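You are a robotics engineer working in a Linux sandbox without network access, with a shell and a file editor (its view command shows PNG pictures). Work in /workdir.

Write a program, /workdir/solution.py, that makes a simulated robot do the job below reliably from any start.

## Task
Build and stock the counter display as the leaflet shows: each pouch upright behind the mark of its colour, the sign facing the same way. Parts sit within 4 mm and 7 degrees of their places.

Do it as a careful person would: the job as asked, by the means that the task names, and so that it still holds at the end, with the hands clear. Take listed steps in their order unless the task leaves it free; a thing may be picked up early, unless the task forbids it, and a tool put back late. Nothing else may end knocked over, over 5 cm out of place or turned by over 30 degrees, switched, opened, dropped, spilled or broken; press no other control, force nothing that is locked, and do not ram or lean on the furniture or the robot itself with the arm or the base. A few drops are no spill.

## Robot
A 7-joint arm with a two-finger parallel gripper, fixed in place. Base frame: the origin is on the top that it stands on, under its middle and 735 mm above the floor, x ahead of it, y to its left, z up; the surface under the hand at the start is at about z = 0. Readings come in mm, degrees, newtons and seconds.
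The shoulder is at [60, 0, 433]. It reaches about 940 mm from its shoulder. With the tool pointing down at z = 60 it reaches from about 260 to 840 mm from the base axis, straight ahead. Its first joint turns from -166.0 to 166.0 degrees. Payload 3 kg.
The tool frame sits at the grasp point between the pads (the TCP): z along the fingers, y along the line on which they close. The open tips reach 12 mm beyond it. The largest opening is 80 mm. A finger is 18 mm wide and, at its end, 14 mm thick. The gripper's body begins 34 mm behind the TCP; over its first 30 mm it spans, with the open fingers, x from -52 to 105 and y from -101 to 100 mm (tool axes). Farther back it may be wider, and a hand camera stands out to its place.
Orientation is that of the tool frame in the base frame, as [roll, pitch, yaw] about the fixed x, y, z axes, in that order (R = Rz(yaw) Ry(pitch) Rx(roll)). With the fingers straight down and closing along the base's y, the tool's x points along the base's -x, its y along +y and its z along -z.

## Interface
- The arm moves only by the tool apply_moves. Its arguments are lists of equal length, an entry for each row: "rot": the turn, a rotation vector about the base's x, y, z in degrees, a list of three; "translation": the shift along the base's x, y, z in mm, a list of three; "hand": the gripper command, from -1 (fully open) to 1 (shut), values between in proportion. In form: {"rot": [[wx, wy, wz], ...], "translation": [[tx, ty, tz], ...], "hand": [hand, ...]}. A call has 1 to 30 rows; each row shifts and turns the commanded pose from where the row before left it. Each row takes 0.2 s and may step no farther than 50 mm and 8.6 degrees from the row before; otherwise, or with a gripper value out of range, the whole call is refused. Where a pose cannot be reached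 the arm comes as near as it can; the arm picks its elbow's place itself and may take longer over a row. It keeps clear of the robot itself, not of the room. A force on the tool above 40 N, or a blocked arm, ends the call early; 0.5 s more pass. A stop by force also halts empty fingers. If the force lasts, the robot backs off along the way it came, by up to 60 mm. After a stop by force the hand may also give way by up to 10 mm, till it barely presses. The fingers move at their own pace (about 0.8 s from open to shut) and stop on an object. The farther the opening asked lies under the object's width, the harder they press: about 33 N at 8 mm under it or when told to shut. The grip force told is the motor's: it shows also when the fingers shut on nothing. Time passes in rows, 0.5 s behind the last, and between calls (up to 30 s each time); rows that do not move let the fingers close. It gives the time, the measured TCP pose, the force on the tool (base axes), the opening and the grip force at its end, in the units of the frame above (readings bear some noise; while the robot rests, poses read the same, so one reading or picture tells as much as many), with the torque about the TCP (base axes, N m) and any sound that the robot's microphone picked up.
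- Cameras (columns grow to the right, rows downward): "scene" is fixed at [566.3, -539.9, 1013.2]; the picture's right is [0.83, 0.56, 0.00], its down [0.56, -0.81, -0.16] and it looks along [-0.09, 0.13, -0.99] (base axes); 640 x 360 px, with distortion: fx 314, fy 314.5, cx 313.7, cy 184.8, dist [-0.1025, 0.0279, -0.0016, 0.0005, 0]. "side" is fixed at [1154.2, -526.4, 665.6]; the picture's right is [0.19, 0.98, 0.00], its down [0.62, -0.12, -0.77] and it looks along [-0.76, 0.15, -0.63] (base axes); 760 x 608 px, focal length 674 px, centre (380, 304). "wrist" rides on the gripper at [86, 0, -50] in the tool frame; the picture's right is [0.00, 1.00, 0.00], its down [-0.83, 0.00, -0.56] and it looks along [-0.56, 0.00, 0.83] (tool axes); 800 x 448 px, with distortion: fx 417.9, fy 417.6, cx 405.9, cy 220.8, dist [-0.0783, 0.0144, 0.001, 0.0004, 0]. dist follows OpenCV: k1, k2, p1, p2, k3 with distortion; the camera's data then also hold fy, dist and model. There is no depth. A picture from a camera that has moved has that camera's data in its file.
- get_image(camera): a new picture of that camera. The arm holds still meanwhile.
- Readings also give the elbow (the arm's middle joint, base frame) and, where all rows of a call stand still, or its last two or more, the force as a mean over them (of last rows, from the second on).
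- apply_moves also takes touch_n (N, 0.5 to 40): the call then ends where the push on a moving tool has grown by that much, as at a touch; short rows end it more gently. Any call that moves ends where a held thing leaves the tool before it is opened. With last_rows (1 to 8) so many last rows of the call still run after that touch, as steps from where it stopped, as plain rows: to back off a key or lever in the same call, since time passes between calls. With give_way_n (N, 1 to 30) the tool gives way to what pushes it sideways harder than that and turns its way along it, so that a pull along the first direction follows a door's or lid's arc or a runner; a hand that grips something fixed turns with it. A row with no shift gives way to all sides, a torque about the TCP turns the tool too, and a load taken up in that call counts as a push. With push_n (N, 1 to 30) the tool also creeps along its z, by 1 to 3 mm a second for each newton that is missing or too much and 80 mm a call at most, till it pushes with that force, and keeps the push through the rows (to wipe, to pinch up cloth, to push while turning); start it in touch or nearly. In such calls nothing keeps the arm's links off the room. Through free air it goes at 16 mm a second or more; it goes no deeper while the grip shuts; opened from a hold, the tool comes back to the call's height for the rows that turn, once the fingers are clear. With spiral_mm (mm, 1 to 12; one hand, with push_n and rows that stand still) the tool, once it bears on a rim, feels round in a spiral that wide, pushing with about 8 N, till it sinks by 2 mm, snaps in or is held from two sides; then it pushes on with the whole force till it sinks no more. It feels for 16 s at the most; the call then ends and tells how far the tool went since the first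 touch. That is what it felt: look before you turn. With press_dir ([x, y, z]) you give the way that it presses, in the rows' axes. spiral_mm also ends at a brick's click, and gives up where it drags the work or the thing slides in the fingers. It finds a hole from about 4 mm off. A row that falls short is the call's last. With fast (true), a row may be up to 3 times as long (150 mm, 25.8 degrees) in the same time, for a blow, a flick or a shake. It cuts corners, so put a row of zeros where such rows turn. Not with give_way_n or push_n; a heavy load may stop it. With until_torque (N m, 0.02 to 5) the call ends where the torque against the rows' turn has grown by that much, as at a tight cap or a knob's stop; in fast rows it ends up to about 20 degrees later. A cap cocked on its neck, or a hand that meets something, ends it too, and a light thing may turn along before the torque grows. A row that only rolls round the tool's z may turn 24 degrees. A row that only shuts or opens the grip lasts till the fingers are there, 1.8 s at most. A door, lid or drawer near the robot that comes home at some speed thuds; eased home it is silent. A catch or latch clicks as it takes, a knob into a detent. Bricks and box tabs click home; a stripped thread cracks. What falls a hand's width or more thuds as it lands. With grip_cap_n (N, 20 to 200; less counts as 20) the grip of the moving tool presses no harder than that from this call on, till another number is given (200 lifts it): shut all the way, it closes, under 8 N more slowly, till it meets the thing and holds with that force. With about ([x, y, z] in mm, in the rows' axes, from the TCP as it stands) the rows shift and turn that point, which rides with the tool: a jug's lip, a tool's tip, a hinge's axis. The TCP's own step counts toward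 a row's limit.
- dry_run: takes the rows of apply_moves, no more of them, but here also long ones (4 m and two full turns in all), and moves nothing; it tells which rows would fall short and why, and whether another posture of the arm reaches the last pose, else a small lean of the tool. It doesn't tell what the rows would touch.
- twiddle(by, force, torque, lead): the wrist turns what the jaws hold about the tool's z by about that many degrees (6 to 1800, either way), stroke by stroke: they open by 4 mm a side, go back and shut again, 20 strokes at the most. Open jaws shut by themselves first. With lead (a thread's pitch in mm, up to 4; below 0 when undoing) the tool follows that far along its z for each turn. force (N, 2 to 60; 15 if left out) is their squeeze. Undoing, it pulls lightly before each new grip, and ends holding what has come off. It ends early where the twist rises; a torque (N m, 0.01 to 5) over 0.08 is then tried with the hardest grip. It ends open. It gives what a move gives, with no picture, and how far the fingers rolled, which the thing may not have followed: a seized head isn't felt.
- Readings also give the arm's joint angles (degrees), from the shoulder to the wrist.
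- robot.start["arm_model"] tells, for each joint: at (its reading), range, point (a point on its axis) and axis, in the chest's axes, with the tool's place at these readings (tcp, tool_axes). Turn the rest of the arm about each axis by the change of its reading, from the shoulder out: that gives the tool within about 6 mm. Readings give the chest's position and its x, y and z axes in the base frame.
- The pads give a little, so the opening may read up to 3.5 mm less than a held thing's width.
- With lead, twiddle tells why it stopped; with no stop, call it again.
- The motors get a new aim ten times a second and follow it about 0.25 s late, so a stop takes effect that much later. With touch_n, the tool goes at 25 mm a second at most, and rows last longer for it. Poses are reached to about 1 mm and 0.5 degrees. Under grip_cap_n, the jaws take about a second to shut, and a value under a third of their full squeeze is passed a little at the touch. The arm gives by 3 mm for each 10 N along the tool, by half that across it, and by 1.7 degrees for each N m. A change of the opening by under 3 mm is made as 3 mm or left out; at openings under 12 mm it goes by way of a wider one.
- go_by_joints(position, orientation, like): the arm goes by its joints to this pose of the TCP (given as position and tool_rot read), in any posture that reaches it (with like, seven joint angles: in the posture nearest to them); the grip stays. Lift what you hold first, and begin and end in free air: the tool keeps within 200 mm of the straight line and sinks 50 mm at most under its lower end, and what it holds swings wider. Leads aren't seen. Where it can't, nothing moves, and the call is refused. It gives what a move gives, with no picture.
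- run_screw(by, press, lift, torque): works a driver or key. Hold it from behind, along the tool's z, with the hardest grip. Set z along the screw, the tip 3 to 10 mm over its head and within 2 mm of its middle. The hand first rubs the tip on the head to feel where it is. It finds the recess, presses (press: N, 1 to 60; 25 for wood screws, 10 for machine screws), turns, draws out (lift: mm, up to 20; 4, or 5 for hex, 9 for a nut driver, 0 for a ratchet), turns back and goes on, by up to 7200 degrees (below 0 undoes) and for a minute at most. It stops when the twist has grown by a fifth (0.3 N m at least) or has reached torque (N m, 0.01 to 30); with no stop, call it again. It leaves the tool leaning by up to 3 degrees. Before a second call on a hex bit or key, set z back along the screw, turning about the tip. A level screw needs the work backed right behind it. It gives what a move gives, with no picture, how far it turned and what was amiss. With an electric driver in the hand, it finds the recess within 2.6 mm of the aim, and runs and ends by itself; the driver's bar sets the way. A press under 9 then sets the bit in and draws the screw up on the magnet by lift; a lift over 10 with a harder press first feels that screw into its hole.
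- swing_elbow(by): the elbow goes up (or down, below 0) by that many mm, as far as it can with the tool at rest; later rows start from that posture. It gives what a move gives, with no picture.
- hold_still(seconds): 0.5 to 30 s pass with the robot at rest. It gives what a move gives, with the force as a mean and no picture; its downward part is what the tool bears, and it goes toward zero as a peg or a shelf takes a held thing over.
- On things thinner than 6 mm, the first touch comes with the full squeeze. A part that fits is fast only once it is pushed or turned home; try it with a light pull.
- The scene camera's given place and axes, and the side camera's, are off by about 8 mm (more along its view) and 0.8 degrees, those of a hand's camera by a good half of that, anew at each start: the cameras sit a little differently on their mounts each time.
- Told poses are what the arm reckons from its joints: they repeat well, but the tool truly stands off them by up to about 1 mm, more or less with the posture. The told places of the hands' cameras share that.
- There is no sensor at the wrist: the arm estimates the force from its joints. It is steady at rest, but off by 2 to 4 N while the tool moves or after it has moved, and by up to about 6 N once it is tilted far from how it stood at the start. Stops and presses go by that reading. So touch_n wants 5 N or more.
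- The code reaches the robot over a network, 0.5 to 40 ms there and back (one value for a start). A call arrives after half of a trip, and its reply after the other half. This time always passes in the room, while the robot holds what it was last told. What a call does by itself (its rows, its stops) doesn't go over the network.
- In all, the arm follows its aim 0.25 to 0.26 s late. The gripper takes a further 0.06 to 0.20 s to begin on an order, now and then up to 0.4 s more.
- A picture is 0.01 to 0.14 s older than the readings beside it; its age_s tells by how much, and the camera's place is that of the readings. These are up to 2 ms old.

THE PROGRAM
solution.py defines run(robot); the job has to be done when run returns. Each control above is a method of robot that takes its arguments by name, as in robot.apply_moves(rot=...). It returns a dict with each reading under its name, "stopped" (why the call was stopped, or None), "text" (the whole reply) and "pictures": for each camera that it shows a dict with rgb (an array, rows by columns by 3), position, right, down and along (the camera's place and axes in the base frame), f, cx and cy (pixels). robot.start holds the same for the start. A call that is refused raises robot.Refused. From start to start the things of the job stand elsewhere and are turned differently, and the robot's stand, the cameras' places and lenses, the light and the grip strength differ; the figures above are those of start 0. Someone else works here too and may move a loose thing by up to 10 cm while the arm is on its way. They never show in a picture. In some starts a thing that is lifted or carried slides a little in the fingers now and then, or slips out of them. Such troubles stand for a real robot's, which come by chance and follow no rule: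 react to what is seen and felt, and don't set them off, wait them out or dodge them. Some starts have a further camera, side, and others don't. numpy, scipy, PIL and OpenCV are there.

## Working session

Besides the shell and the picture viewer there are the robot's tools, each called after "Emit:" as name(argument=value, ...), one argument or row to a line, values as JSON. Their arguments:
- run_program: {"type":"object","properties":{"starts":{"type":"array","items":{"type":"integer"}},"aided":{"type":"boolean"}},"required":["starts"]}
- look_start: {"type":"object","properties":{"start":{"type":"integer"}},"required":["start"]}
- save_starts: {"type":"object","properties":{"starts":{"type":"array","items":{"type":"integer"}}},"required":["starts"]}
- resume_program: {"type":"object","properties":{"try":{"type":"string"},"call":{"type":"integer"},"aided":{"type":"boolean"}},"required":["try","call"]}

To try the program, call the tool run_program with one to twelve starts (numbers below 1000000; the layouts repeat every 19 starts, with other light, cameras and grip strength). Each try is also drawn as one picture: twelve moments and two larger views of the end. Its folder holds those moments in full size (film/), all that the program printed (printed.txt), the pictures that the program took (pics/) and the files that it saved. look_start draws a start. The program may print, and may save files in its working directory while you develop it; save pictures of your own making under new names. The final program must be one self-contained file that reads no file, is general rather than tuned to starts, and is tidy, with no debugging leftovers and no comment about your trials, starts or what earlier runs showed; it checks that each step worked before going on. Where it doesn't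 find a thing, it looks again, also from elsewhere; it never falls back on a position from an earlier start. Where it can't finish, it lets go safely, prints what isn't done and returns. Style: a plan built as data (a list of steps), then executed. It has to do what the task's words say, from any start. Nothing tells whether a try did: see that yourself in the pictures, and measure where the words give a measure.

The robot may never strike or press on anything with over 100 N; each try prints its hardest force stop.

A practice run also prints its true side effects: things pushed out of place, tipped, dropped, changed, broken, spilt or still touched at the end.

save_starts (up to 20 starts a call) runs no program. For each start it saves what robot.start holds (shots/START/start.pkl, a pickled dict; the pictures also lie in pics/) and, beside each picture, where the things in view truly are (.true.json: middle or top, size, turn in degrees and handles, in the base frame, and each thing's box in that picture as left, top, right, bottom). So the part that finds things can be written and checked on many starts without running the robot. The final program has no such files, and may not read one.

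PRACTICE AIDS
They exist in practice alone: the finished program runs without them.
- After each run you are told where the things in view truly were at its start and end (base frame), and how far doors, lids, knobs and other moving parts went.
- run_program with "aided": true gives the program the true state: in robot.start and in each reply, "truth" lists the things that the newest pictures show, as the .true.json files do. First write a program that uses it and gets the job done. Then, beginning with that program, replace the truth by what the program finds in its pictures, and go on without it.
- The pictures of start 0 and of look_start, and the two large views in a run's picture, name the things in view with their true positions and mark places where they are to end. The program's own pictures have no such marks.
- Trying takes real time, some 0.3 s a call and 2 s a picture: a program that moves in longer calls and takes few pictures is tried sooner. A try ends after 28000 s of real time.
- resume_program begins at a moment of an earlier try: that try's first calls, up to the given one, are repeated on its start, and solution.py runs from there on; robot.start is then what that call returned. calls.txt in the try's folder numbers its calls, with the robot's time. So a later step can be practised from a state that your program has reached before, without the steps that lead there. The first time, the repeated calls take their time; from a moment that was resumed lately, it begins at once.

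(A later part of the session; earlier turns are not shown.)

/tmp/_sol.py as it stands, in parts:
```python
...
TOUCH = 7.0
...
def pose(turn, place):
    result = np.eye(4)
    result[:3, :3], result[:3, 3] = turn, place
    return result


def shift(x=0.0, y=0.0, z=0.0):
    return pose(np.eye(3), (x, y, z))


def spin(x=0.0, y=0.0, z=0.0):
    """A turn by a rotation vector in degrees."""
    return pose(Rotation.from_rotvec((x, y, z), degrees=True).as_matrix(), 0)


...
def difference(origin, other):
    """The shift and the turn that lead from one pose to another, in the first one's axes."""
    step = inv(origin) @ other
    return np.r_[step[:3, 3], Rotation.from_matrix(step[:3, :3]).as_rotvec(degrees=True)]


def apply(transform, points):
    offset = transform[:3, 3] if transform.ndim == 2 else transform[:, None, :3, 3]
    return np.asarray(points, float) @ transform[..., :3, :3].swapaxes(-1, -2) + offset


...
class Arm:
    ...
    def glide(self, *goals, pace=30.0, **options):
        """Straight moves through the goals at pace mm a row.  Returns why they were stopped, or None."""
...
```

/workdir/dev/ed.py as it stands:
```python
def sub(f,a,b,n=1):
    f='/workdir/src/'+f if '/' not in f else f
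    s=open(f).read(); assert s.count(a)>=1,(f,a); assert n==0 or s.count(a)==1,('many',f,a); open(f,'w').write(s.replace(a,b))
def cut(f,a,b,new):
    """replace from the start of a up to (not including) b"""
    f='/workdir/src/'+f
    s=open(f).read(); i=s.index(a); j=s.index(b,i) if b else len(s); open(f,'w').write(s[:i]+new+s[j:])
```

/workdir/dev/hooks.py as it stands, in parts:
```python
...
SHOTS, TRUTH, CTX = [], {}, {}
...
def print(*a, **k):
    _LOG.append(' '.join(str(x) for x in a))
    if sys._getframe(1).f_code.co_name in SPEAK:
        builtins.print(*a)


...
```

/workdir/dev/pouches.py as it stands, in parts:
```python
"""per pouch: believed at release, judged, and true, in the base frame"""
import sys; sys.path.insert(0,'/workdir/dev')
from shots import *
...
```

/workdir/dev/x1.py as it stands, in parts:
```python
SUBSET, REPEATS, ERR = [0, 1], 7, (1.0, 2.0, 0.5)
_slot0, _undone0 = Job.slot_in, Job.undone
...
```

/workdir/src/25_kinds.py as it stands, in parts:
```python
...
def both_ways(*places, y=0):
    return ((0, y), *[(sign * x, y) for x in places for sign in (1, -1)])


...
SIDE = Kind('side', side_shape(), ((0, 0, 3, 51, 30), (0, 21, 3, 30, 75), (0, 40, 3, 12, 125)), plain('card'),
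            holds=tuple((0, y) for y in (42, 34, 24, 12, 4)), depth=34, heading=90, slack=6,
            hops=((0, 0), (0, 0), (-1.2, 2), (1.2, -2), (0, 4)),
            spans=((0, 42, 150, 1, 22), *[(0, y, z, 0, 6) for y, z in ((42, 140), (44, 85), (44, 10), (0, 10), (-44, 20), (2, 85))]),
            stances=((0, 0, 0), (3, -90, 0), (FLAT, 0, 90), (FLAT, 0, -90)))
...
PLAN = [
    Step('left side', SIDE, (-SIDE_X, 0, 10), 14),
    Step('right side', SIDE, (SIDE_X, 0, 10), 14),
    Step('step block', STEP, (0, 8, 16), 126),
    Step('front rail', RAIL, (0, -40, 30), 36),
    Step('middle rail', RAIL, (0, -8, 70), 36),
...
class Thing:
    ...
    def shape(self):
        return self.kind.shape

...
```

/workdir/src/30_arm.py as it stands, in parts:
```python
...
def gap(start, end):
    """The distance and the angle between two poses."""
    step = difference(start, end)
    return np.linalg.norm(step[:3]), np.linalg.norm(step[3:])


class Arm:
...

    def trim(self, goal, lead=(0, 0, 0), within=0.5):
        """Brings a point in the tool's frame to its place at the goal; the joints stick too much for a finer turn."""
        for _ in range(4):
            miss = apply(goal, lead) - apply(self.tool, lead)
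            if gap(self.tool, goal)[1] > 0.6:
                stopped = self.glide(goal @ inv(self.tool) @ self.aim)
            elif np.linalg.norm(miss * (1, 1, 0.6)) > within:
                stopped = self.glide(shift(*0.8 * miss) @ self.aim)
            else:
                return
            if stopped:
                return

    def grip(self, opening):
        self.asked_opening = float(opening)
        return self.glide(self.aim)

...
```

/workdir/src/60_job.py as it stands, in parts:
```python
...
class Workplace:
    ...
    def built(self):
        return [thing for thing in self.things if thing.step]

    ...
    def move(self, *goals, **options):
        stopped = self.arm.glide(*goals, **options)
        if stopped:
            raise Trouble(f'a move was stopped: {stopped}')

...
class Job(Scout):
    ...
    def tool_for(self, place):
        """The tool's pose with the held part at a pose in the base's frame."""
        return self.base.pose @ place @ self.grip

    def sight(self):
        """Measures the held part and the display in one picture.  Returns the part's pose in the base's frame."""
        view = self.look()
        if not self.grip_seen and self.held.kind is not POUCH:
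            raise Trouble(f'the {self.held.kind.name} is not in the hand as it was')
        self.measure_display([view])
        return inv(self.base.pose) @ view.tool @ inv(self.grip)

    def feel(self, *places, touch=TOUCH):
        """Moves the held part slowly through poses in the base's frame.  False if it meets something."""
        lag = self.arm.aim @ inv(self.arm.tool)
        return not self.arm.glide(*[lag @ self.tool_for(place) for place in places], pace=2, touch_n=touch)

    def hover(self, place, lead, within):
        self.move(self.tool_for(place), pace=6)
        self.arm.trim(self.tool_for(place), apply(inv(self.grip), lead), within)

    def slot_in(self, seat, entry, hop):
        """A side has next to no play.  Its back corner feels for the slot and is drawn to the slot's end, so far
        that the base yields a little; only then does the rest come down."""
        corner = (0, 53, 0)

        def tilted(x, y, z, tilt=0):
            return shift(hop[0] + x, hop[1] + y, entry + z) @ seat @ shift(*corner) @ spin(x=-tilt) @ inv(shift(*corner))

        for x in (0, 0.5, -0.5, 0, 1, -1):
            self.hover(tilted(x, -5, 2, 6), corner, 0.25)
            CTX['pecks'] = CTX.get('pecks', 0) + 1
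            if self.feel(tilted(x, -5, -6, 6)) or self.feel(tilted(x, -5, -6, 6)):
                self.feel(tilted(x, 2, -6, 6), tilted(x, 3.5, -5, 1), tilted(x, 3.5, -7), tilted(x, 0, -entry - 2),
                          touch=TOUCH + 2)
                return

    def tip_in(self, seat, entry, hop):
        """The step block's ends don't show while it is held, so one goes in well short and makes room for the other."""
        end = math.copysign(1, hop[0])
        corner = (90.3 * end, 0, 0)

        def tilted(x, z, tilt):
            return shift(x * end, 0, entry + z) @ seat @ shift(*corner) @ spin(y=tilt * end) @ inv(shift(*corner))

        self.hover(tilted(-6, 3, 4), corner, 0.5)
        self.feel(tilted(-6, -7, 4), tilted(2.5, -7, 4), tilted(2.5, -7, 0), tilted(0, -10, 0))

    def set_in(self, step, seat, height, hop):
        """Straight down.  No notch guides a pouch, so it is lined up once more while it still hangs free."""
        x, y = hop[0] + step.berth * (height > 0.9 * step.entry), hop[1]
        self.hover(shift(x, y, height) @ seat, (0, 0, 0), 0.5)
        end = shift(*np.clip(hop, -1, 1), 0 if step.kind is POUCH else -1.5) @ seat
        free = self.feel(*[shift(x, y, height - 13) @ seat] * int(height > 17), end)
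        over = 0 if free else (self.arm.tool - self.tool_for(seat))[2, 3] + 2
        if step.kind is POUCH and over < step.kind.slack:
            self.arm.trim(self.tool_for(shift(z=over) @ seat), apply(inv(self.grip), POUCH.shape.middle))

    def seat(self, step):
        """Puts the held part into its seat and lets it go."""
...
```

```bash
cd /workdir; python3 - <<'E'
import sys; sys.path.insert(0,'/workdir/dev')
from ed import *
cut('60_job.py','    def slot_in(','    def tip_in(','''    def slot_in(self, seat, entry, hop):
        """A side has next to no play, so its back corner goes down in the step block's recess, which opens into the
        slot.  It finds the outer wall and follows that to the slot's end; only then does the front come down."""
        corner, out = shift(y=53), math.copysign(1, seat[0, 3])

        def tilted(x, y, z, tilt=0, splay=0):
            turn = corner @ spin(-tilt, 0, out * splay) @ inv(corner)
            return shift(out * (x + hop[0]), y + hop[1], entry + z) @ seat @ turn

        self.hover(tilted(-3, -32, 3, 13), corner[:3, 3], 0.7)
        if self.feel(tilted(-3, -32, -4.5, 13), tilted(1.5, -32, -4.5, 13), tilted(3, -21, -4.5, 13)):
            self.feel(tilted(2, 3, -4.5, 9, 1), tilted(2.5, 4.5, -4.5, 1, 1.5), tilted(2.5, 4.5, -7, 0, 1.5),
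                      tilted(0, 0, -entry - 2), touch=TOUCH + 2)

''')
sub('25_kinds.py',"hops=((0, 0), (0, 0), (-1.2, 2), (1.2, -2), (0, 4)),","hops=((0, 0), (0, 0), (1, 2), (1, -2), (0, 4)),")
sub('/workdir/dev/x1.py',"(1.0, 2.0, 0.5)","(1.0, 1.5, 0.4)")
sub('/workdir/dev/x1.py',"            try:\n","            text += str(self.arm.tool[2, 3])\n            try:\n")
E
dev/build.sh x1
```

```text
2170 solution.py
```

Emit:
run_program(
  starts=[6,2],
  aided=true,
)

```text
start 6: the program ran to its end; ended at 627 s after 353 calls; force stops 0; side effects: none; picture: runs/024_start6/film.png
truly, at the start (base frame, mm): display base middle [349.0, -387.0, 12.0], turned 74.0 degrees; display side middle [-16.0, -275.0, 90.0], turned 11.0 degrees; display side middle [73.0, -259.0, 90.0], turned 11.0 degrees; blue step block middle [597.0, -469.0, 37.0], turned -10.0 degrees; pink rail middle [73.0, -475.0, 24.0], turned 11.0 degrees; pink rail middle [65.0, -436.0, 24.0], turned 11.0 degrees; pink rail middle [58.0, -397.0, 24.0], turned 11.0 degrees; yellow sign board middle [51.0, -357.0, 40.0], turned 11.0 degrees; chilli pouch middle [529.0, -393.0, 52.0], turned -10.0 degrees; lime pouch middle [608.0, -407.0, 52.0], turned -10.0 degrees; cheese pouch middle [686.0, -420.0, 52.0], turned -10.0 degrees; cheese pouch middle [542.0, -314.0, 52.0], turned -10.0 degrees; chilli pouch middle [621.0, -328.0, 52.0], turned -10.0 degrees; lime pouch middle [700.0, -341.0, 52.0], turned -10.0 degrees; counter display leaflet middle [456.0, -42.0, 133.0], turned -7.0 degrees; pouch tray middle [615.0, -362.0, 13.0], turned -10.0 degrees
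truly, at the end (base frame, mm): display base middle [339.0, -397.0, 12.0], turned 69.0 degrees; display side middle [-203.0, -528.0, 84.0], turned -30.0 degrees; display side middle [73.0, -259.0, 90.0], turned 11.0 degrees; blue step block middle [597.0, -469.0, 37.0], turned -10.0 degrees; pink rail middle [73.0, -475.0, 24.0], turned 11.0 degrees; pink rail middle [65.0, -436.0, 24.0], turned 11.0 degrees; pink rail middle [58.0, -397.0, 24.0], turned 11.0 degrees; yellow sign board middle [51.0, -357.0, 40.0], turned 11.0 degrees; chilli pouch middle [529.0, -393.0, 52.0], turned -10.0 degrees; lime pouch middle [608.0, -407.0, 52.0], turned -10.0 degrees; cheese pouch middle [686.0, -420.0, 52.0], turned -10.0 degrees; cheese pouch middle [542.0, -314.0, 52.0], turned -10.0 degrees; chilli pouch middle [621.0, -328.0, 52.0], turned -10.0 degrees; lime pouch middle [700.0, -341.0, 52.0], turned -10.0 degrees; yellow t-shirt middle [-386.0, -301.0, 35.0], its own corners (two of the hem, then the upper outer ends) [[-326.0, -277.0, 1.0], [-377.0, -324.0, 1.0], [-492.0, -290.0, 1.0], [-411.0, -262.0, 1.0]], the middle of its top edge [-402.0, -280.0, 77.0], 17% lying open; display parts tray middle [50.0, -353.0, 13.0], turned 11.0 degrees
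    moved v28 call 108 display base [346.0, -389.0, 12.0] yaw 73.0 tilt 0 from [349.0, -387.0, 12.0] yaw 74.0
    moved v30 call 119 display base [345.0, -392.0, 12.0] yaw 72.0 tilt 0 from [346.0, -389.0, 12.0] yaw 73.0
trouble the side is not in the hand as it was [ 0.72 -0.39 -0.14]
['ok0', 'ok0', 'FAIL0 [-0.2 -1.5  0.2] 13.8 stopped in row 20117.3', 'FAIL0 [ 0.8 -1.4 -0.1] 15.5 stopped in row 18117.4', 'ok0']
Setback: the side is not in the hand as it was
Setback: the side is not in the hand as it was
Setback: the side finds no footing
Setback: the side finds no footing
Setback: the side finds no footing
Setback: the side finds no footing
Setback: the side finds no footing
Setback: the side finds no footing
Setback: the side finds no footing
Setback: the side finds no footing
Setback: the side finds no footing
Not done: left side, right side
   base [ 338.5 -396.1] 68.7 marks ('green', 'yellow', 'red')
END calls 353 pics 81 time 627.3 cpu 140

start 2: the program ran to its end; ended at 1425 s after 873 calls; force stops 0; side effects: none; picture: runs/024_start2/film.png
truly, at the start (base frame, mm): display base middle [418.0, -267.0, 12.0], turned 77.0 degrees; display side middle [63.0, -213.0, 90.0], turned 1.0 degrees; display side middle [153.0, -212.0, 90.0], turned 1.0 degrees; blue step block middle [675.0, -425.0, 37.0], turned -6.0 degrees; pink rail middle [115.0, -426.0, 24.0], turned 1.0 degrees; pink rail middle [115.0, -386.0, 24.0], turned 1.0 degrees; pink rail middle [115.0, -346.0, 24.0], turned 1.0 degrees; yellow sign board middle [114.0, -306.0, 40.0], turned 1.0 degrees; chilli pouch middle [602.0, -354.0, 52.0], turned -6.0 degrees; lime pouch middle [682.0, -363.0, 52.0], turned -6.0 degrees; cheese pouch middle [761.0, -371.0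, 52.0], turned -6.0 degrees; cheese pouch middle [611.0, -275.0, 52.0], turned -6.0 degrees; chilli pouch middle [690.0, -283.0, 52.0], turned -6.0 degrees; lime pouch middle [770.0, -292.0, 52.0], turned -6.0 degrees; counter display leaflet middle [445.0, 7.0, 133.0], turned -6.0 degrees
truly, at the end (base frame, mm): display base middle [397.0, -257.0, 12.0], turned 75.0 degrees; display side middle [422.0, -166.0, 94.0], turned 74.0 degrees; display side middle [372.0, -349.0, 94.0], turned 75.0 degrees; blue step block middle [675.0, -425.0, 37.0], turned -6.0 degrees; pink rail middle [115.0, -426.0, 24.0], turned 1.0 degrees; pink rail middle [115.0, -386.0, 24.0], turned 1.0 degrees; pink rail middle [115.0, -346.0, 24.0], turned 1.0 degrees; yellow sign board middle [114.0, -306.0, 40.0], turned 1.0 degrees; chilli pouch middle [602.0, -354.0, 52.0], turned -6.0 degrees; lime pouch middle [682.0, -363.0, 52.0], turned -6.0 degrees; cheese pouch middle [761.0, -371.0, 52.0], turned -6.0 degrees; cheese pouch middle [611.0, -275.0, 52.0], turned -6.0 degrees; chilli pouch middle [690.0, -283.0, 52.0], turned -6.0 degrees; lime pouch middle [770.0, -292.0, 52.0], turned -6.0 degrees; counter display leaflet middle [445.0, 7.0, 133.0], turned -6.0 degrees; pouch tray middle [687.0, -318.0, 13.0], turned -6.0 degrees
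    moved v24 call 96 display base [414.0, -272.0, 12.0] yaw 76.0 tilt 0 from [418.0, -267.0, 12.0] yaw 77.0
    held display side v26 off [ 1.14 -4.21  1.29] tilt 20 o=5.5
grip [-0.  2. 94.] ['ok0', 'ok0', 'FAIL0 [ 1.   0.9 -0.3] 21.2 stopped in row 14122.2', 'FAIL0 [-0.1 -0.2  0.2] 41.9 stopped in row 4:130.0', 'FAIL0 [ 1.   1.4 -0.1] 37.8 stopped in row 4:127.0', 'FAIL0 [-0.4  0.7  0.3] 38.1 stopped in row 4:127.3', 'FAIL0 [-0.4  0.5  0.2] 40.7 stopped in row 3:128.8']
Setback: the left side will not go in
Setback: the left side will not go in
Setback: the side is not where it was
grip [  1.  41. 147.] ['ok0', 'FAIL0 [-0.  -1.3 -0.2] 10.6 stopped in row 21165.1', 'ok0', 'FAIL0 [-0.1  0.7  0.4] 8.5 stopped in row 22164.2', 'FAIL0 [0.9 0.3 0.1] 7.9 stopped in row 21163.8', 'FAIL0 [-0.9 -0.3 -0.2] 13.8 stopped in row 19167.7', 'FAIL0 [ 0.9 -0.2 -0.4] 13.6 stopped in row 18166.9']
grip [-0.  4. 94.] ['ok0', 'ok0', 'FAIL0 [-0.6 -1.4  0.4] 24.2 stopped in row 14122.9', 'FAIL0 [ 0.3  0.2 -0.3] 39.8 stopped in row 3:130.3', 'FAIL0 [ 0.7 -0.3  0.1] 42.0 stopped in row 3:130.3', 'FAIL0 [ 0.5 -0.9 -0.4] 42.8 stopped in row 3:129.9', 'FAIL0 [-0.6  0.1  0.3] 37.4 stopped in row 4:126.6']
Setback: the right side will not go in
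Setback: the right side will not go in
Setback: the side is not where it was
grip [  1.  42. 146.] ['ok0', 'ok0', 'ok0', 'ok0', 'FAIL0 [0.2 0.4 0.3] 9.0 stopped in row 19163.4', 'FAIL0 [1.  0.1 0.2] 8.2 stopped in row 20162.6', 'FAIL0 [-0.   0.5 -0.2] 7.6 stopped in row 21162.8']
Setback: the right side does not sit as it should
The display is done.
   base [ 395.7 -257.7] 74.5 marks ('green', 'yellow', 'red')
END calls 873 pics 187 time 1425.4 cpu 258
```

```bash
cd /workdir; python3 - <<'E'
import sys; sys.path.insert(0,'/workdir/dev')
from ed import *
cut('60_job.py','    def slot_in(','    def tip_in(','''    def slot_in(self, seat, entry, hop):
        """A side has next to no play, so its back corner goes in first and is drawn to the slot's end."""
        corner = (0, 53, 0)

        def tilted(y, z, tilt, x=0.0):
            return shift(x, y, entry + z) @ seat @ shift(*corner) @ spin(x=-tilt) @ inv(shift(*corner))

        for offset in (hop[0], hop[0] / 2):
            self.hover(tilted(-2.5, 2, 4, offset), corner, 0.25)
            if self.feel(tilted(-2.5, -4.5, 4, offset)):
                self.feel(tilted(1, -4.5, 4), tilted(1.3, -4.5, 1), tilted(0.8, -7, 0), tilted(0.3, -entry - 2, 0),
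                          touch=TOUCH + 2)
                return

''')
sub('25_kinds.py',"hops=((0, 0), (0, 0), (1, 2), (1, -2), (0, 4)),","hops=2 * both_ways(0.3, 0.1, 0.6) + both_ways(1, 1.5),")
E
cat > dev/x2.py <<'E'
SUBSET = [0, 1]
_slot0, _undone0 = Job.slot_in, Job.undone


def _slot(self, seat, entry, hop):
    arm = self.arm
    if CTX.get('did') is not self.held:
        CTX['did'] = self.held
        corner = (0, 53, 0)
        rng = np.random.default_rng(1)

        def tilted(y, z, tilt=4, x=0.0):
            return shift(x, y, entry + z + 15) @ seat @ shift(*corner) @ spin(x=-tilt) @ inv(shift(*corner))

        def err(place):
            return apply(inv(self.base.pose) @ arm.tool @ inv(self.grip), corner) - apply(place, corner)

        def step(place, gain):
            e = err(CTX['last']) * (1, 1, 0)
            d = (place - CTX['last'])[:3, 3] - gain * e
            arm.glide(shift(*self.base.pose[:3, :3] @ d) @ arm.aim, pace=2)
            CTX['last'] = place
            return err(place)

        res = defaultdict(list)
        for k in range(5):
            for name in 'ABCD':
                self.move(self.tool_for(tilted(0, 8, 0, rng.uniform(-2, 2))), pace=6)
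                z0 = dict(A=2, B=7, C=7, D=7)[name]
                n0 = arm.robot.n
                self.hover(tilted(-2.5, z0), corner, 0.25 if name == 'A' else 0.6)
                CTX['last'] = tilted(-2.5, z0)
                trace = [err(CTX['last'])]
                if name == 'A':
                    trace += [step(tilted(-2.5, z), 0) for z in (-0.5, -4.5)]
                else:
                    trace += [step(tilted(-2.5, z), dict(B=1, C=0.6, D=0)[name]) for z in (4, 2.5, 1, -0.5, -4.5)]
                res[name].append(trace[-2][0])
                print('    TRACE', name, arm.robot.n - n0, np.array(trace).T.round(1).tolist(), np.round(arm.joints))
        builtins.print({k: np.round(v, 1).tolist() for k, v in res.items()})
        self.sight()
    _slot0(self, seat, entry, hop)


Job.slot_in = _slot
Job.undone = lambda self: [s for s in _undone0(self) if PLAN.index(s) in SUBSET]
E
dev/build.sh x2
```

```text
2186 solution.py
```

Emit:
run_program(
  starts=[6,2],
  aided=true,
)

```text
start 6: the program ran to its end; ended at 615 s after 561 calls; force stops 0; side effects: none; picture: runs/025_start6/film.png
truly, at the start (base frame, mm): display base middle [349.0, -387.0, 12.0], turned 74.0 degrees; display side middle [-16.0, -275.0, 90.0], turned 11.0 degrees; display side middle [73.0, -259.0, 90.0], turned 11.0 degrees; blue step block middle [597.0, -469.0, 37.0], turned -10.0 degrees; pink rail middle [73.0, -475.0, 24.0], turned 11.0 degrees; pink rail middle [65.0, -436.0, 24.0], turned 11.0 degrees; pink rail middle [58.0, -397.0, 24.0], turned 11.0 degrees; yellow sign board middle [51.0, -357.0, 40.0], turned 11.0 degrees; chilli pouch middle [529.0, -393.0, 52.0], turned -10.0 degrees; lime pouch middle [608.0, -407.0,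 52.0], turned -10.0 degrees; cheese pouch middle [686.0, -420.0, 52.0], turned -10.0 degrees; cheese pouch middle [542.0, -314.0, 52.0], turned -10.0 degrees; chilli pouch middle [621.0, -328.0, 52.0], turned -10.0 degrees; lime pouch middle [700.0, -341.0, 52.0], turned -10.0 degrees; counter display leaflet middle [456.0, -42.0, 133.0], turned -7.0 degrees; pouch tray middle [615.0, -362.0, 13.0], turned -10.0 degrees
truly, at the end (base frame, mm): display base middle [348.0, -387.0, 12.0], turned 74.0 degrees; display side middle [321.0, -478.0, 94.0], turned 74.0 degrees; display side middle [374.0, -295.0, 94.0], turned 74.0 degrees; blue step block middle [597.0, -469.0, 37.0], turned -10.0 degrees; pink rail middle [73.0, -475.0, 24.0], turned 11.0 degrees; pink rail middle [65.0, -436.0, 24.0], turned 11.0 degrees; pink rail middle [58.0, -397.0, 24.0], turned 11.0 degrees; yellow sign board middle [51.0, -357.0, 40.0], turned 11.0 degrees; chilli pouch middle [529.0, -393.0, 52.0], turned -10.0 degrees; lime pouch middle [608.0, -407.0, 52.0], turned -10.0 degrees; cheese pouch middle [686.0, -420.0, 52.0], turned -10.0 degrees; cheese pouch middle [542.0, -314.0, 52.0], turned -10.0 degrees; chilli pouch middle [621.0, -328.0, 52.0], turned -10.0 degrees; lime pouch middle [700.0, -341.0, 52.0], turned -10.0 degrees; counter display leaflet middle [456.0, -42.0, 133.0], turned -7.0 degrees; pouch tray middle [615.0, -362.0, 13.0], turned -10.0 degrees
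{'A': [0.1, -0.2, 0.4, 0.1, -0.4], 'B': [-0.2, 0.2, 0.3, 0.2, -0.7], 'C': [-0.2, 0.3, 0.4, -0.4, 0.6], 'D': [-0.0, 0.2, -0.1, -0.4, -0.6]}
{'A': [0.7, -0.3, -0.4, 0.5, 0.1], 'B': [0.6, 0.8, -0.5, 0.4, -0.6], 'C': [-0.3, 0.2, 0.7, -0.4, 0.2], 'D': [0.1, 0.3, 0.2, -0.1, -0.2]}
The display is done.
   base [ 347.9 -386.4] 73.1 marks ('green', 'yellow', 'red')
END calls 561 pics 46 time 614.5 cpu 65

start 2: the program ran to its end; ended at 552 s after 486 calls; force stops 0; side effects: none; picture: runs/025_start2/film.png
truly, at the start (base frame, mm): display base middle [418.0, -267.0, 12.0], turned 77.0 degrees; display side middle [63.0, -213.0, 90.0], turned 1.0 degrees; display side middle [153.0, -212.0, 90.0], turned 1.0 degrees; blue step block middle [675.0, -425.0, 37.0], turned -6.0 degrees; pink rail middle [115.0, -426.0, 24.0], turned 1.0 degrees; pink rail middle [115.0, -386.0, 24.0], turned 1.0 degrees; pink rail middle [115.0, -346.0, 24.0], turned 1.0 degrees; yellow sign board middle [114.0, -306.0, 40.0], turned 1.0 degrees; chilli pouch middle [602.0, -354.0, 52.0], turned -6.0 degrees; lime pouch middle [682.0, -363.0, 52.0], turned -6.0 degrees; cheese pouch middle [761.0, -371.0, 52.0], turned -6.0 degrees; cheese pouch middle [611.0, -275.0, 52.0], turned -6.0 degrees; chilli pouch middle [690.0, -283.0, 52.0], turned -6.0 degrees; lime pouch middle [770.0, -292.0, 52.0], turned -6.0 degrees; counter display leaflet middle [445.0, 7.0, 133.0], turned -6.0 degrees
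truly, at the end (base frame, mm): display base middle [417.0, -267.0, 12.0], turned 77.0 degrees; display side middle [437.0, -174.0, 94.0], turned 77.0 degrees; display side middle [396.0, -359.0, 94.0], turned 77.0 degrees; blue step block middle [675.0, -425.0, 37.0], turned -6.0 degrees; pink rail middle [115.0, -426.0, 24.0], turned 1.0 degrees; pink rail middle [115.0, -386.0, 24.0], turned 1.0 degrees; pink rail middle [115.0, -346.0, 24.0], turned 1.0 degrees; yellow sign board middle [114.0, -306.0, 40.0], turned 1.0 degrees; chilli pouch middle [602.0, -354.0, 52.0], turned -6.0 degrees; lime pouch middle [682.0, -363.0, 52.0], turned -6.0 degrees; cheese pouch middle [761.0, -371.0, 52.0], turned -6.0 degrees; cheese pouch middle [611.0, -275.0, 52.0], turned -6.0 degrees; chilli pouch middle [690.0, -283.0, 52.0], turned -6.0 degrees; lime pouch middle [770.0, -292.0, 52.0], turned -6.0 degrees; counter display leaflet middle [445.0, 7.0, 133.0], turned -6.0 degrees; pouch tray middle [687.0, -318.0, 13.0], turned -6.0 degrees
{'A': [0.3, -0.0, 0.3, 1.0, 0.4], 'B': [0.1, -0.0, -0.1, 0.1, -0.4], 'C': [-0.2, -0.1, 0.3, 0.4, -0.6], 'D': [-0.2, -0.3, 0.1, 0.1, -0.0]}
{'A': [0.3, 0.2, 0.0, 0.4, -0.4], 'B': [-0.2, 0.1, 0.5, 0.7, 0.1], 'C': [-0.1, 0.3, -0.1, 0.0, 0.0], 'D': [0.2, 0.2, 0.3, 0.0, -0.1]}
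The display is done.
   base [ 415.5 -267.4] 77.2 marks ('green', 'yellow', 'red')
END calls 486 pics 39 time 552.4 cpu 58
```

```bash
cd /workdir; grep -h TRACE runs/025_start6/log.txt | tail -20 | cut -c10-200; grep -h "TRACE [AD]" runs/025_start2/log.txt | head -10 | cut -c10-200
```

```text
 A 7 [[-0.2, 0.7, 0.6], [0.3, 0.2, -0.1], [0.3, -0.0, 0.1]] [-39.  23.  -3. 138. -11.  36. -15.]
 B 7 [[0.2, 0.3, 0.1, -0.7, 0.6, -0.2], [0.2, 0.0, -0.0, 0.1, -0.2, -0.3], [-0.6, -0.1, 0.4, 0.2, 0.2, 0.4]] [-39.  23.  -3. 138. -11.  36. -15.]
 C 8 [[0.4, 0.5, -0.6, -0.3, -0.3, 0.9], [-0.1, -0.2, 0.2, 0.4, 0.2, -0.4], [0.3, 0.2, 0.2, 0.3, 0.2, 0.8]] [-39.  23.  -3. 138. -11.  36. -15.]
 D 7 [[0.1, 0.0, 0.1, 0.0, 0.1, -0.2], [0.3, 0.2, 0.2, 0.2, 0.0, -0.1], [0.2, 0.3, 0.2, 0.2, 0.2, 0.1]] [-39.  23.  -3. 138. -11.  36. -15.]
 A 7 [[-0.4, -0.3, -0.4], [-0.7, -0.6, -0.5], [-0.3, 0.6, 0.3]] [-38.  23.  -3. 138. -11.  36. -15.]
 B 10 [[0.4, -0.5, 0.5, -0.7, 0.8, -0.3], [0.1, 0.1, 0.2, -0.1, -0.3, 0.0], [0.4, 0.0, 0.6, 0.2, -0.1, -0.1]] [-38.  23.  -4. 138. -11.  36. -15.]
 C 9 [[0.3, 0.3, -0.6, 0.4, 0.2, -0.2], [-0.2, -0.1, -0.3, -0.3, 0.9, -0.0], [0.3, 0.5, -0.2, 0.3, 0.3, 0.5]] [-38.  22.  -4. 139. -10.  35. -15.]
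 D 8 [[0.4, 0.4, 0.3, 0.3, 0.3, 0.2], [0.3, 0.2, 0.1, -0.0, -0.0, -0.4], [0.2, 0.4, 0.2, 0.2, 0.5, 0.4]] [-38.  23.  -4. 139. -10.  36. -15.]
 A 7 [[-0.5, -0.4, -0.6], [0.9, 0.9, 0.6], [-0.1, 0.1, 0.3]] [-40.  23.  -2. 138. -12.  36. -14.]
 B 7 [[-0.4, 0.8, -0.9, 0.6, -0.5, 0.8], [0.2, 0.2, 0.1, 0.0, -0.1, -0.7], [0.3, 0.5, 0.2, 0.2, 0.5, 0.4]] [-39.  22.  -2. 139. -11.  36. -14.]
 C 7 [[-0.3, -0.1, -0.2, -0.2, 0.7, 0.2], [-0.1, 0.1, 0.0, -0.0, -0.0, -0.1], [0.7, 0.6, 0.8, 1.1, 0.3, 0.8]] [-39.  22.  -3. 139. -11.  36. -14.]
 D 8 [[0.4, -0.0, 0.2, 0.2, 0.2, 0.4], [-0.2, 0.0, 0.2, 0.2, 0.0, 0.1], [-0.6, 0.1, 0.3, -0.4, -0.2, -0.5]] [-39.  23.  -3. 139. -11.  36. -14.]
 A 7 [[0.1, 0.5, 0.6], [0.7, 0.4, 0.6], [0.4, -0.0, 0.3]] [-39.  22.  -3. 139. -11.  36. -15.]
 B 7 [[0.3, 0.1, 0.4, -0.7, 0.4, -0.4], [-0.1, -0.3, 0.1, 0.2, 0.2, 0.1], [0.8, 0.9, 0.5, 0.7, 0.9, 0.6]] [-39.  23.  -3. 138. -11.  36. -15.]
 C 10 [[0.8, -0.2, -0.0, -0.2, -0.4, 0.1], [0.7, 0.4, -0.4, -0.4, -0.3, -0.3], [0.4, 0.0, 0.0, 0.3, 0.2, 0.6]] [-38.  22.  -3. 139. -11.  36. -15.]
 D 9 [[-0.2, 0.0, -0.2, -0.2, -0.1, -0.2], [0.5, -0.1, 0.1, 0.2, 0.1, -0.1], [-0.3, -0.5, 0.2, 0.3, -0.0, -0.0]] [-38.  23.  -4. 138. -11.  36. -15.]
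 A 7 [[0.3, 0.1, 0.1], [0.2, 0.1, -0.3], [-0.1, 0.6, 1.1]] [-38.  22.  -4. 139. -10.  36. -15.]
 B 7 [[0.1, -0.3, -0.2, 1.0, -0.6, 0.4], [0.1, -0.3, -0.3, 0.0, 0.7, -0.1], [0.4, 0.7, 1.0, 1.0, 1.0, 0.7]] [-38.  22.  -4. 139. -10.  36. -15.]
 C 9 [[-0.1, -0.1, -0.1, -0.1, 0.2, 0.3], [0.4, 0.1, -0.2, 0.1, -0.3, -0.3], [0.6, 0.5, 0.2, 0.5, 0.6, -0.1]] [-38.  22.  -4. 139. -10.  35. -15.]
 D 8 [[-0.2, -0.1, -0.0, 0.1, -0.2, 0.1], [-0.3, 0.0, -0.2, -0.3, -0.2, -0.2], [-0.4, 0.2, 0.1, 0.3, -0.0, 0.3]] [-37.  22.  -4. 139. -10.  35. -15.]
 A 7 [[-0.0, 0.3, 0.1], [0.4, -0.2, -0.0], [-0.4, -0.2, 0.1]] [-43.  31.  -1. 122. -16.  50. -18.]
 D 7 [[-0.3, -0.2, -0.1, -0.3, -0.2, -0.1], [0.2, 0.3, 0.5, 0.2, 0.3, 0.6], [0.1, -0.1, 0.1, -0.1, 0.3, 0.0]] [-43.  31.  -1. 122. -16.  50. -19.]
 A 7 [[0.4, -0.0, 0.1], [-0.4, -0.5, -0.5], [-0.1, -0.1, 0.2]] [-42.  31.  -2. 122. -16.  50. -19.]
 D 7 [[-0.6, -0.2, -0.1, -0.4, -0.3, -0.4], [-0.1, 0.3, 0.0, 0.1, -0.0, -0.1], [-0.3, 0.4, 0.0, 0.3, 0.0, 0.4]] [-42.  31.  -2. 122. -15.  50. -19.]
 A 4 [[0.1, 0.3, 0.2], [-0.0, 0.3, 0.3], [-0.3, -0.1, -0.1]] [-42.  31.  -2. 122. -15.  50. -19.]
 D 9 [[-0.3, -0.4, -0.3, -0.5, 0.1, -0.2], [0.3, 0.3, 0.3, 0.3, 0.4, 0.2], [-0.3, 0.0, 0.4, 0.0, -0.1, -0.3]] [-42.  31.  -1. 122. -16.  50. -19.]
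 A 7 [[1.0, 1.0, 0.8], [-0.4, -0.4, -0.5], [-0.2, 0.6, 0.6]] [-42.  31.  -2. 122. -16.  50. -19.]
 D 7 [[0.2, -0.0, 0.3, 0.1, 0.1, 0.2], [0.2, 0.4, 0.2, 0.4, 0.4, 0.1], [0.4, 0.0, 0.2, 0.3, -0.5, 0.0]] [-42.  31.  -2. 122. -15.  50. -19.]
 A 7 [[0.4, 0.4, 0.4], [-0.1, 0.4, 0.4], [0.3, -0.4, 0.2]] [-42.  31.  -2. 122. -15.  50. -19.]
 D 7 [[-0.4, -0.3, -0.1, -0.1, -0.0, -0.1], [-0.0, -0.5, -0.7, -0.4, -0.1, -0.3], [0.7, 0.2, 0.4, 0.6, 0.2, -0.0]] [-43.  31.  -1. 122. -16.  50. -18.]
```

```bash
cd /workdir; python3 - <<'E'
import sys; sys.path.insert(0,'/workdir/dev')
from ed import *
cut('30_arm.py','    def trim(','    def grip(','''    def trim(self, goal, lead=(0, 0, 0), keen=(0, 0, 0)):
        """Brings a point in the tool's frame to its place at the goal, most exactly in the direction keen.

        The joints move in small jerks, so that may take some tries; they stick too much for a finer turn.
        """
        for _ in range(12):
            miss = apply(goal, lead) - apply(self.tool, lead)
            if gap(self.tool, goal)[1] > 0.6:
                stopped = self.glide(goal @ inv(self.tool) @ self.aim)
            elif np.linalg.norm(miss * (1, 1, 0.6)) > 0.7 or abs(miss @ keen) > 0.2:
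                stopped = self.glide(shift(*0.6 * miss) @ self.aim)
            else:
                return
            if stopped:
                return

''')
cut('60_job.py','    def hover(','    def tip_in(','''    def hover(self, place, lead, keen=(0, 0, 0)):
        self.move(self.tool_for(place), pace=6)
        self.arm.trim(self.tool_for(place), apply(inv(self.grip), lead), self.base.pose[:3, :3] @ keen)

    def slot_in(self, seat, entry, hop):
        """A side has next to no play, so its back corner goes in first and is drawn to the slot's end.  The slot's
        inner wall has a gap, so the front keeps to the outer wall, which guides it."""
        corner, (aside, beyond, splay) = shift(y=53), hop
        splay *= np.sign(seat[0, 3])

        def tilted(y, z, tilt=0, splay=0):
            return shift(aside, y, entry + z) @ seat @ corner @ spin(-tilt, 0, splay) @ inv(corner)

        self.hover(tilted(-2.5, 1.5, 5, splay), corner[:3, 3], keen=(1, 0, 0))
        free = self.feel(tilted(-2.5, -4.5, 5, splay))
        CTX['first'] = (free, round((self.arm.tool - self.tool_for(tilted(-2.5, 0, 5)))[2, 3], 1))
        if free or (self.arm.tool - self.tool_for(tilted(-2.5, 0, 5)))[2, 3] < -2.5:
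            self.feel(tilted(beyond, -4.5, 4, splay), tilted(beyond + 0.3, -4.5, 1, splay / 2), tilted(0.8, -7),
                      tilted(0.3, -entry - 2), touch=TOUCH + 2)

''')
sub('60_job.py',"self.hover(tilted(-6, 3, 4), corner, 0.5)","self.hover(tilted(-6, 3, 4), corner)")
sub('60_job.py',"self.hover(shift(x, y, height) @ seat, (0, 0, 0), 0.5)","self.hover(shift(x, y, height) @ seat, (0, 0, 0))")
sub('25_kinds.py',"hops=2 * both_ways(0.3, 0.1, 0.6) + both_ways(1, 1.5),","hops=2 * ((0, 1.8, 0.5), (0.3, 2.5, 1), (-0.3, 1.8, 0.2), (0, 3, 0.8)),")
E
cat > dev/x1.py <<'E'
SUBSET, REPEATS = [0, 1], 6
_slot0, _undone0 = Job.slot_in, Job.undone


def _slot(self, seat, entry, hop):
    if CTX.get('did') is not self.held:
        CTX['did'] = self.held
        rng = np.random.default_rng(int(abs(self.base.pose[0, 3])) + len(self.built()))
        out = []
        for k in range(REPEATS):
            e = (0, rng.uniform(0.8, 3), rng.uniform(-0.6, 1.4))
            b0, g0, n0 = self.base.pose, self.grip, self.arm.robot.n
            _slot0(self, seat, entry, e)
            text = str(self.arm.reading['stopped'])[11:17]
            place = self.sight()
            short = np.abs(apply(place, SIDE.shape.corners) - apply(seat, SIDE.shape.corners))[:, 2].max()
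            print('    TRIAL %d %.0f over %.1f splay %.2f first %s short %.1f' % (seat[0, 3], self.grip[2, 3], e[1], e[2], CTX['first'], short), text, 'calls', self.arm.robot.n - n0, 'base', difference(b0, self.base.pose)[[0, 1, 5]].round(1), 'turn %.1f' % difference(g0, self.grip)[4])
            out.append('ok' if short < 6 else 'F')
            self.move(shift(z=max(0, seat[2, 3] + entry + 4 - place[2, 3])) @ self.arm.aim, pace=6)
            self.sight()
        builtins.print(out)
    _slot0(self, seat, entry, hop)


Job.slot_in = _slot
Job.undone = lambda self: [s for s in _undone0(self) if PLAN.index(s) in SUBSET]
E
dev/build.sh x1
```

```text
2171 solution.py
```

Emit:
run_program(
  starts=[6,2,14,11],
  aided=true,
)

```text
start 6: the program ran to its end; ended at 397 s after 284 calls; force stops 0; side effects: none; picture: runs/026_start6/film.png
truly, at the start (base frame, mm): display base middle [349.0, -387.0, 12.0], turned 74.0 degrees; display side middle [-16.0, -275.0, 90.0], turned 11.0 degrees; display side middle [73.0, -259.0, 90.0], turned 11.0 degrees; blue step block middle [597.0, -469.0, 37.0], turned -10.0 degrees; pink rail middle [73.0, -475.0, 24.0], turned 11.0 degrees; pink rail middle [65.0, -436.0, 24.0], turned 11.0 degrees; pink rail middle [58.0, -397.0, 24.0], turned 11.0 degrees; yellow sign board middle [51.0, -357.0, 40.0], turned 11.0 degrees; chilli pouch middle [529.0, -393.0, 52.0], turned -10.0 degrees; lime pouch middle [608.0, -407.0, 52.0], turned -10.0 degrees; cheese pouch middle [686.0, -420.0, 52.0], turned -10.0 degrees; cheese pouch middle [542.0, -314.0, 52.0], turned -10.0 degrees; chilli pouch middle [621.0, -328.0, 52.0], turned -10.0 degrees; lime pouch middle [700.0, -341.0, 52.0], turned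 -10.0 degrees; counter display leaflet middle [456.0, -42.0, 133.0], turned -7.0 degrees; pouch tray middle [615.0, -362.0, 13.0], turned -10.0 degrees
truly, at the end (base frame, mm): display base middle [340.0, -384.0, 12.0], turned 73.0 degrees; display side middle [313.0, -475.0, 94.0], turned 73.0 degrees; display side middle [368.0, -293.0, 94.0], turned 73.0 degrees; blue step block middle [597.0, -469.0, 37.0], turned -10.0 degrees; pink rail middle [73.0, -475.0, 24.0], turned 11.0 degrees; pink rail middle [65.0, -436.0, 24.0], turned 11.0 degrees; pink rail middle [58.0, -397.0, 24.0], turned 11.0 degrees; yellow sign board middle [51.0, -357.0, 40.0], turned 11.0 degrees; chilli pouch middle [529.0, -393.0, 52.0], turned -10.0 degrees; lime pouch middle [608.0, -407.0, 52.0], turned -10.0 degrees; cheese pouch middle [686.0, -420.0, 52.0], turned -10.0 degrees; cheese pouch middle [542.0, -314.0, 52.0], turned -10.0 degrees; chilli pouch middle [621.0, -328.0, 52.0], turned -10.0 degrees; lime pouch middle [700.0, -341.0, 52.0], turned -10.0 degrees; counter display leaflet middle [456.0, -42.0, 133.0], turned -7.0 degrees; pouch tray middle [615.0, -362.0, 13.0], turned -10.0 degrees
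    moved v26 call 112 display base [346.0, -386.0, 12.0] yaw 72.0 tilt 0 from [349.0, -387.0, 12.0] yaw 74.0
['ok', 'ok', 'ok', 'ok', 'ok', 'ok']
    moved v43 call 201 display base [342.0, -386.0, 12.0] yaw 72.0 tilt 0 from [346.0, -386.0, 12.0] yaw 72.0
['ok', 'F', 'ok', 'F', 'ok', 'ok']
The display is done.
   base [ 340.4 -384. ] 72.7 marks ('green', 'yellow', 'red')
END calls 284 pics 61 time 396.7 cpu 66

start 2: the program ran to its end; ended at 556 s after 409 calls; force stops 0; side effects: none; picture: runs/026_start2/film.png
truly, at the start (base frame, mm): display base middle [418.0, -267.0, 12.0], turned 77.0 degrees; display side middle [63.0, -213.0, 90.0], turned 1.0 degrees; display side middle [153.0, -212.0, 90.0], turned 1.0 degrees; blue step block middle [675.0, -425.0, 37.0], turned -6.0 degrees; pink rail middle [115.0, -426.0, 24.0], turned 1.0 degrees; pink rail middle [115.0, -386.0, 24.0], turned 1.0 degrees; pink rail middle [115.0, -346.0, 24.0], turned 1.0 degrees; yellow sign board middle [114.0, -306.0, 40.0], turned 1.0 degrees; chilli pouch middle [602.0, -354.0, 52.0], turned -6.0 degrees; lime pouch middle [682.0, -363.0, 52.0], turned -6.0 degrees; cheese pouch middle [761.0, -371.0, 52.0], turned -6.0 degrees; cheese pouch middle [611.0, -275.0, 52.0], turned -6.0 degrees; chilli pouch middle [690.0, -283.0, 52.0], turned -6.0 degrees; lime pouch middle [770.0, -292.0, 52.0], turned -6.0 degrees; counter display leaflet middle [445.0, 7.0, 133.0], turned -6.0 degrees
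truly, at the end (base frame, mm): display base middle [414.0, -267.0, 12.0], turned 75.0 degrees; display side middle [439.0, -175.0, 94.0], turned 75.0 degrees; display side middle [390.0, -359.0, 94.0], turned 75.0 degrees; blue step block middle [675.0, -425.0, 37.0], turned -6.0 degrees; pink rail middle [115.0, -426.0, 24.0], turned 1.0 degrees; pink rail middle [115.0, -386.0, 24.0], turned 1.0 degrees; pink rail middle [115.0, -346.0, 24.0], turned 1.0 degrees; yellow sign board middle [114.0, -306.0, 40.0], turned 1.0 degrees; chilli pouch middle [602.0, -354.0, 52.0], turned -6.0 degrees; lime pouch middle [682.0, -363.0, 52.0], turned -6.0 degrees; cheese pouch middle [761.0, -371.0, 52.0], turned -6.0 degrees; cheese pouch middle [611.0, -275.0, 52.0], turned -6.0 degrees; chilli pouch middle [690.0, -283.0, 52.0], turned -6.0 degrees; lime pouch middle [770.0, -292.0, 52.0], turned -6.0 degrees; counter display leaflet middle [445.0, 7.0, 133.0], turned -6.0 degrees; pouch tray middle [687.0, -318.0, 13.0], turned -6.0 degrees
    moved v24 call 98 display base [415.0, -267.0, 12.0] yaw 76.0 tilt 0 from [418.0, -267.0, 12.0] yaw 77.0
['ok', 'ok', 'ok', 'ok', 'F', 'ok']
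    held display side v52 off [ 1.49  8.4  -5.04] tilt 2 o=5.5
Setback: the side is not in the hand as it was
Setback: the side has turned in the hand
The display is done.
   base [ 412.4 -267.6] 74.9 marks ('green', 'yellow', 'red')
END calls 409 pics 79 time 555.5 cpu 86

start 14: the program ran to its end; ended at 412 s after 296 calls; force stops 0; side effects: none; picture: runs/026_start14/film.png
truly, at the start (base frame, mm): display base middle [494.0, -321.0, 12.0], turned 98.0 degrees; display side middle [146.0, -253.0, 90.0], turned 0.0 degrees; display side middle [236.0, -252.0, 90.0], turned 0.0 degrees; blue step block middle [734.0, -444.0, 37.0], turned 2.0 degrees; pink rail middle [197.0, -466.0, 24.0], turned 0.0 degrees; pink rail middle [197.0, -426.0, 24.0], turned 0.0 degrees; pink rail middle [197.0, -386.0, 24.0], turned 0.0 degrees; yellow sign board middle [197.0, -346.0, 40.0], turned 0.0 degrees; chilli pouch middle [652.0, -384.0, 52.0], turned 2.0 degrees; lime pouch middle [732.0, -381.0, 52.0], turned 2.0 degrees; cheese pouch middle [812.0, -379.0, 52.0], turned 2.0 degrees; cheese pouch middle [649.0, -304.0, 52.0], turned 2.0 degrees; chilli pouch middle [729.0, -301.0, 52.0], turned 2.0 degrees; lime pouch middle [809.0, -299.0, 52.0], turned 2.0 degrees; display parts tray middle [197.0, -341.0, 13.0], turned 0.0 degrees
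truly, at the end (base frame, mm): display base middle [488.0, -320.0, 12.0], turned 99.0 degrees; display side middle [473.0, -226.0, 94.0], turned 99.0 degrees; display side middle [504.0, -413.0, 94.0], turned 99.0 degrees; blue step block middle [734.0, -444.0, 37.0], turned 2.0 degrees; pink rail middle [197.0, -466.0, 24.0], turned 0.0 degrees; pink rail middle [197.0, -426.0, 24.0], turned 0.0 degrees; pink rail middle [197.0, -386.0, 24.0], turned 0.0 degrees; yellow sign board middle [197.0, -346.0, 40.0], turned 0.0 degrees; chilli pouch middle [652.0, -384.0, 52.0], turned 2.0 degrees; lime pouch middle [732.0, -381.0, 52.0], turned 2.0 degrees; cheese pouch middle [812.0, -379.0, 52.0], turned 2.0 degrees; cheese pouch middle [649.0, -304.0, 52.0], turned 2.0 degrees; chilli pouch middle [729.0, -301.0, 52.0], turned 2.0 degrees; lime pouch middle [809.0, -299.0, 52.0], turned 2.0 degrees; counter display leaflet middle [449.0, -31.0, 133.0], turned -8.0 degrees; pouch tray middle [730.0, -336.0, 13.0], turned 2.0 degrees
['ok', 'ok', 'ok', 'F', 'ok', 'ok']
    moved v47 call 228 display base [491.0, -321.0, 12.0] yaw 98.0 tilt 0 from [494.0, -321.0, 12.0] yaw 98.0
    held display side v51 off [-1.87  1.38  3.35] tilt 0 o=5.6
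['F', 'ok', 'ok', 'ok', 'ok', 'F']
The display is done.
   base [ 487.6 -317.9] 99.4 marks ('green', 'yellow', 'red')
END calls 296 pics 62 time 412.4 cpu 65

start 11: the program ran to its end; ended at 617 s after 501 calls; force stops 0; side effects: none; picture: runs/026_start11/film.png
truly, at the start (base frame, mm): display base middle [325.0, -247.0, 12.0], turned -168.0 degrees; display side middle [205.0, -642.0, 90.0], turned 87.0 degrees; display side middle [209.0, -552.0, 90.0], turned 87.0 degrees; blue step block middle [400.0, 9.0, 37.0], turned 91.0 degrees; pink rail middle [420.0, -602.0, 24.0], turned 87.0 degrees; pink rail middle [380.0, -600.0, 24.0], turned 87.0 degrees; pink rail middle [340.0, -598.0, 24.0], turned 87.0 degrees; yellow sign board middle [300.0, -596.0, 40.0], turned 87.0 degrees; chilli pouch middle [339.0, -72.0, 52.0], turned 91.0 degrees; lime pouch middle [337.0, 8.0, 52.0], turned 91.0 degrees; cheese pouch middle [336.0, 88.0, 52.0], turned 91.0 degrees; cheese pouch middle [259.0, -73.0, 52.0], turned 91.0 degrees; chilli pouch middle [257.0, 7.0, 52.0], turned 91.0 degrees; lime pouch middle [256.0, 87.0, 52.0], turned 91.0 degrees; pouch tray middle [292.0, 8.0, 13.0], turned 91.0 degrees
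truly, at the end (base frame, mm): display base middle [325.0, -247.0, 12.0], turned -168.0 degrees; display side middle [232.0, -266.0, 94.0], turned -168.0 degrees; display side middle [418.0, -227.0, 94.0], turned -168.0 degrees; blue step block middle [400.0, 9.0, 37.0], turned 91.0 degrees; pink rail middle [420.0, -602.0, 24.0], turned 87.0 degrees; pink rail middle [380.0, -600.0, 24.0], turned 87.0 degrees; pink rail middle [340.0, -598.0, 24.0], turned 87.0 degrees; yellow sign board middle [300.0, -596.0, 40.0], turned 87.0 degrees; chilli pouch middle [339.0, -72.0, 52.0], turned 91.0 degrees; lime pouch middle [337.0, 8.0, 52.0], turned 91.0 degrees; cheese pouch middle [336.0, 88.0, 52.0], turned 91.0 degrees; cheese pouch middle [259.0, -73.0, 52.0], turned 91.0 degrees; chilli pouch middle [257.0, 7.0, 52.0], turned 91.0 degrees; lime pouch middle [256.0, 87.0, 52.0], turned 91.0 degrees; pouch tray middle [292.0, 8.0, 13.0], turned 91.0 degrees; counter display leaflet middle [-8.0, -353.0, 133.0], turned 84.0 degrees
['ok', 'F', 'ok', 'ok', 'F', 'F']
    held display side v43 off [ 0.75 -3.26  2.89] tilt 5 o=5.9
    held display side v44 off [-0.   -5.92  4.23] tilt 7 o=5.9
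Setback: the left side will not go in
['ok', 'ok', 'ok', 'F', 'ok', 'F']
Setback: the right side does not sit as it should
The display is done.
   base [ 325.5 -246.3] -168.4 marks ('green', 'yellow', 'red')
END calls 501 pics 97 time 617.0 cpu 95
```

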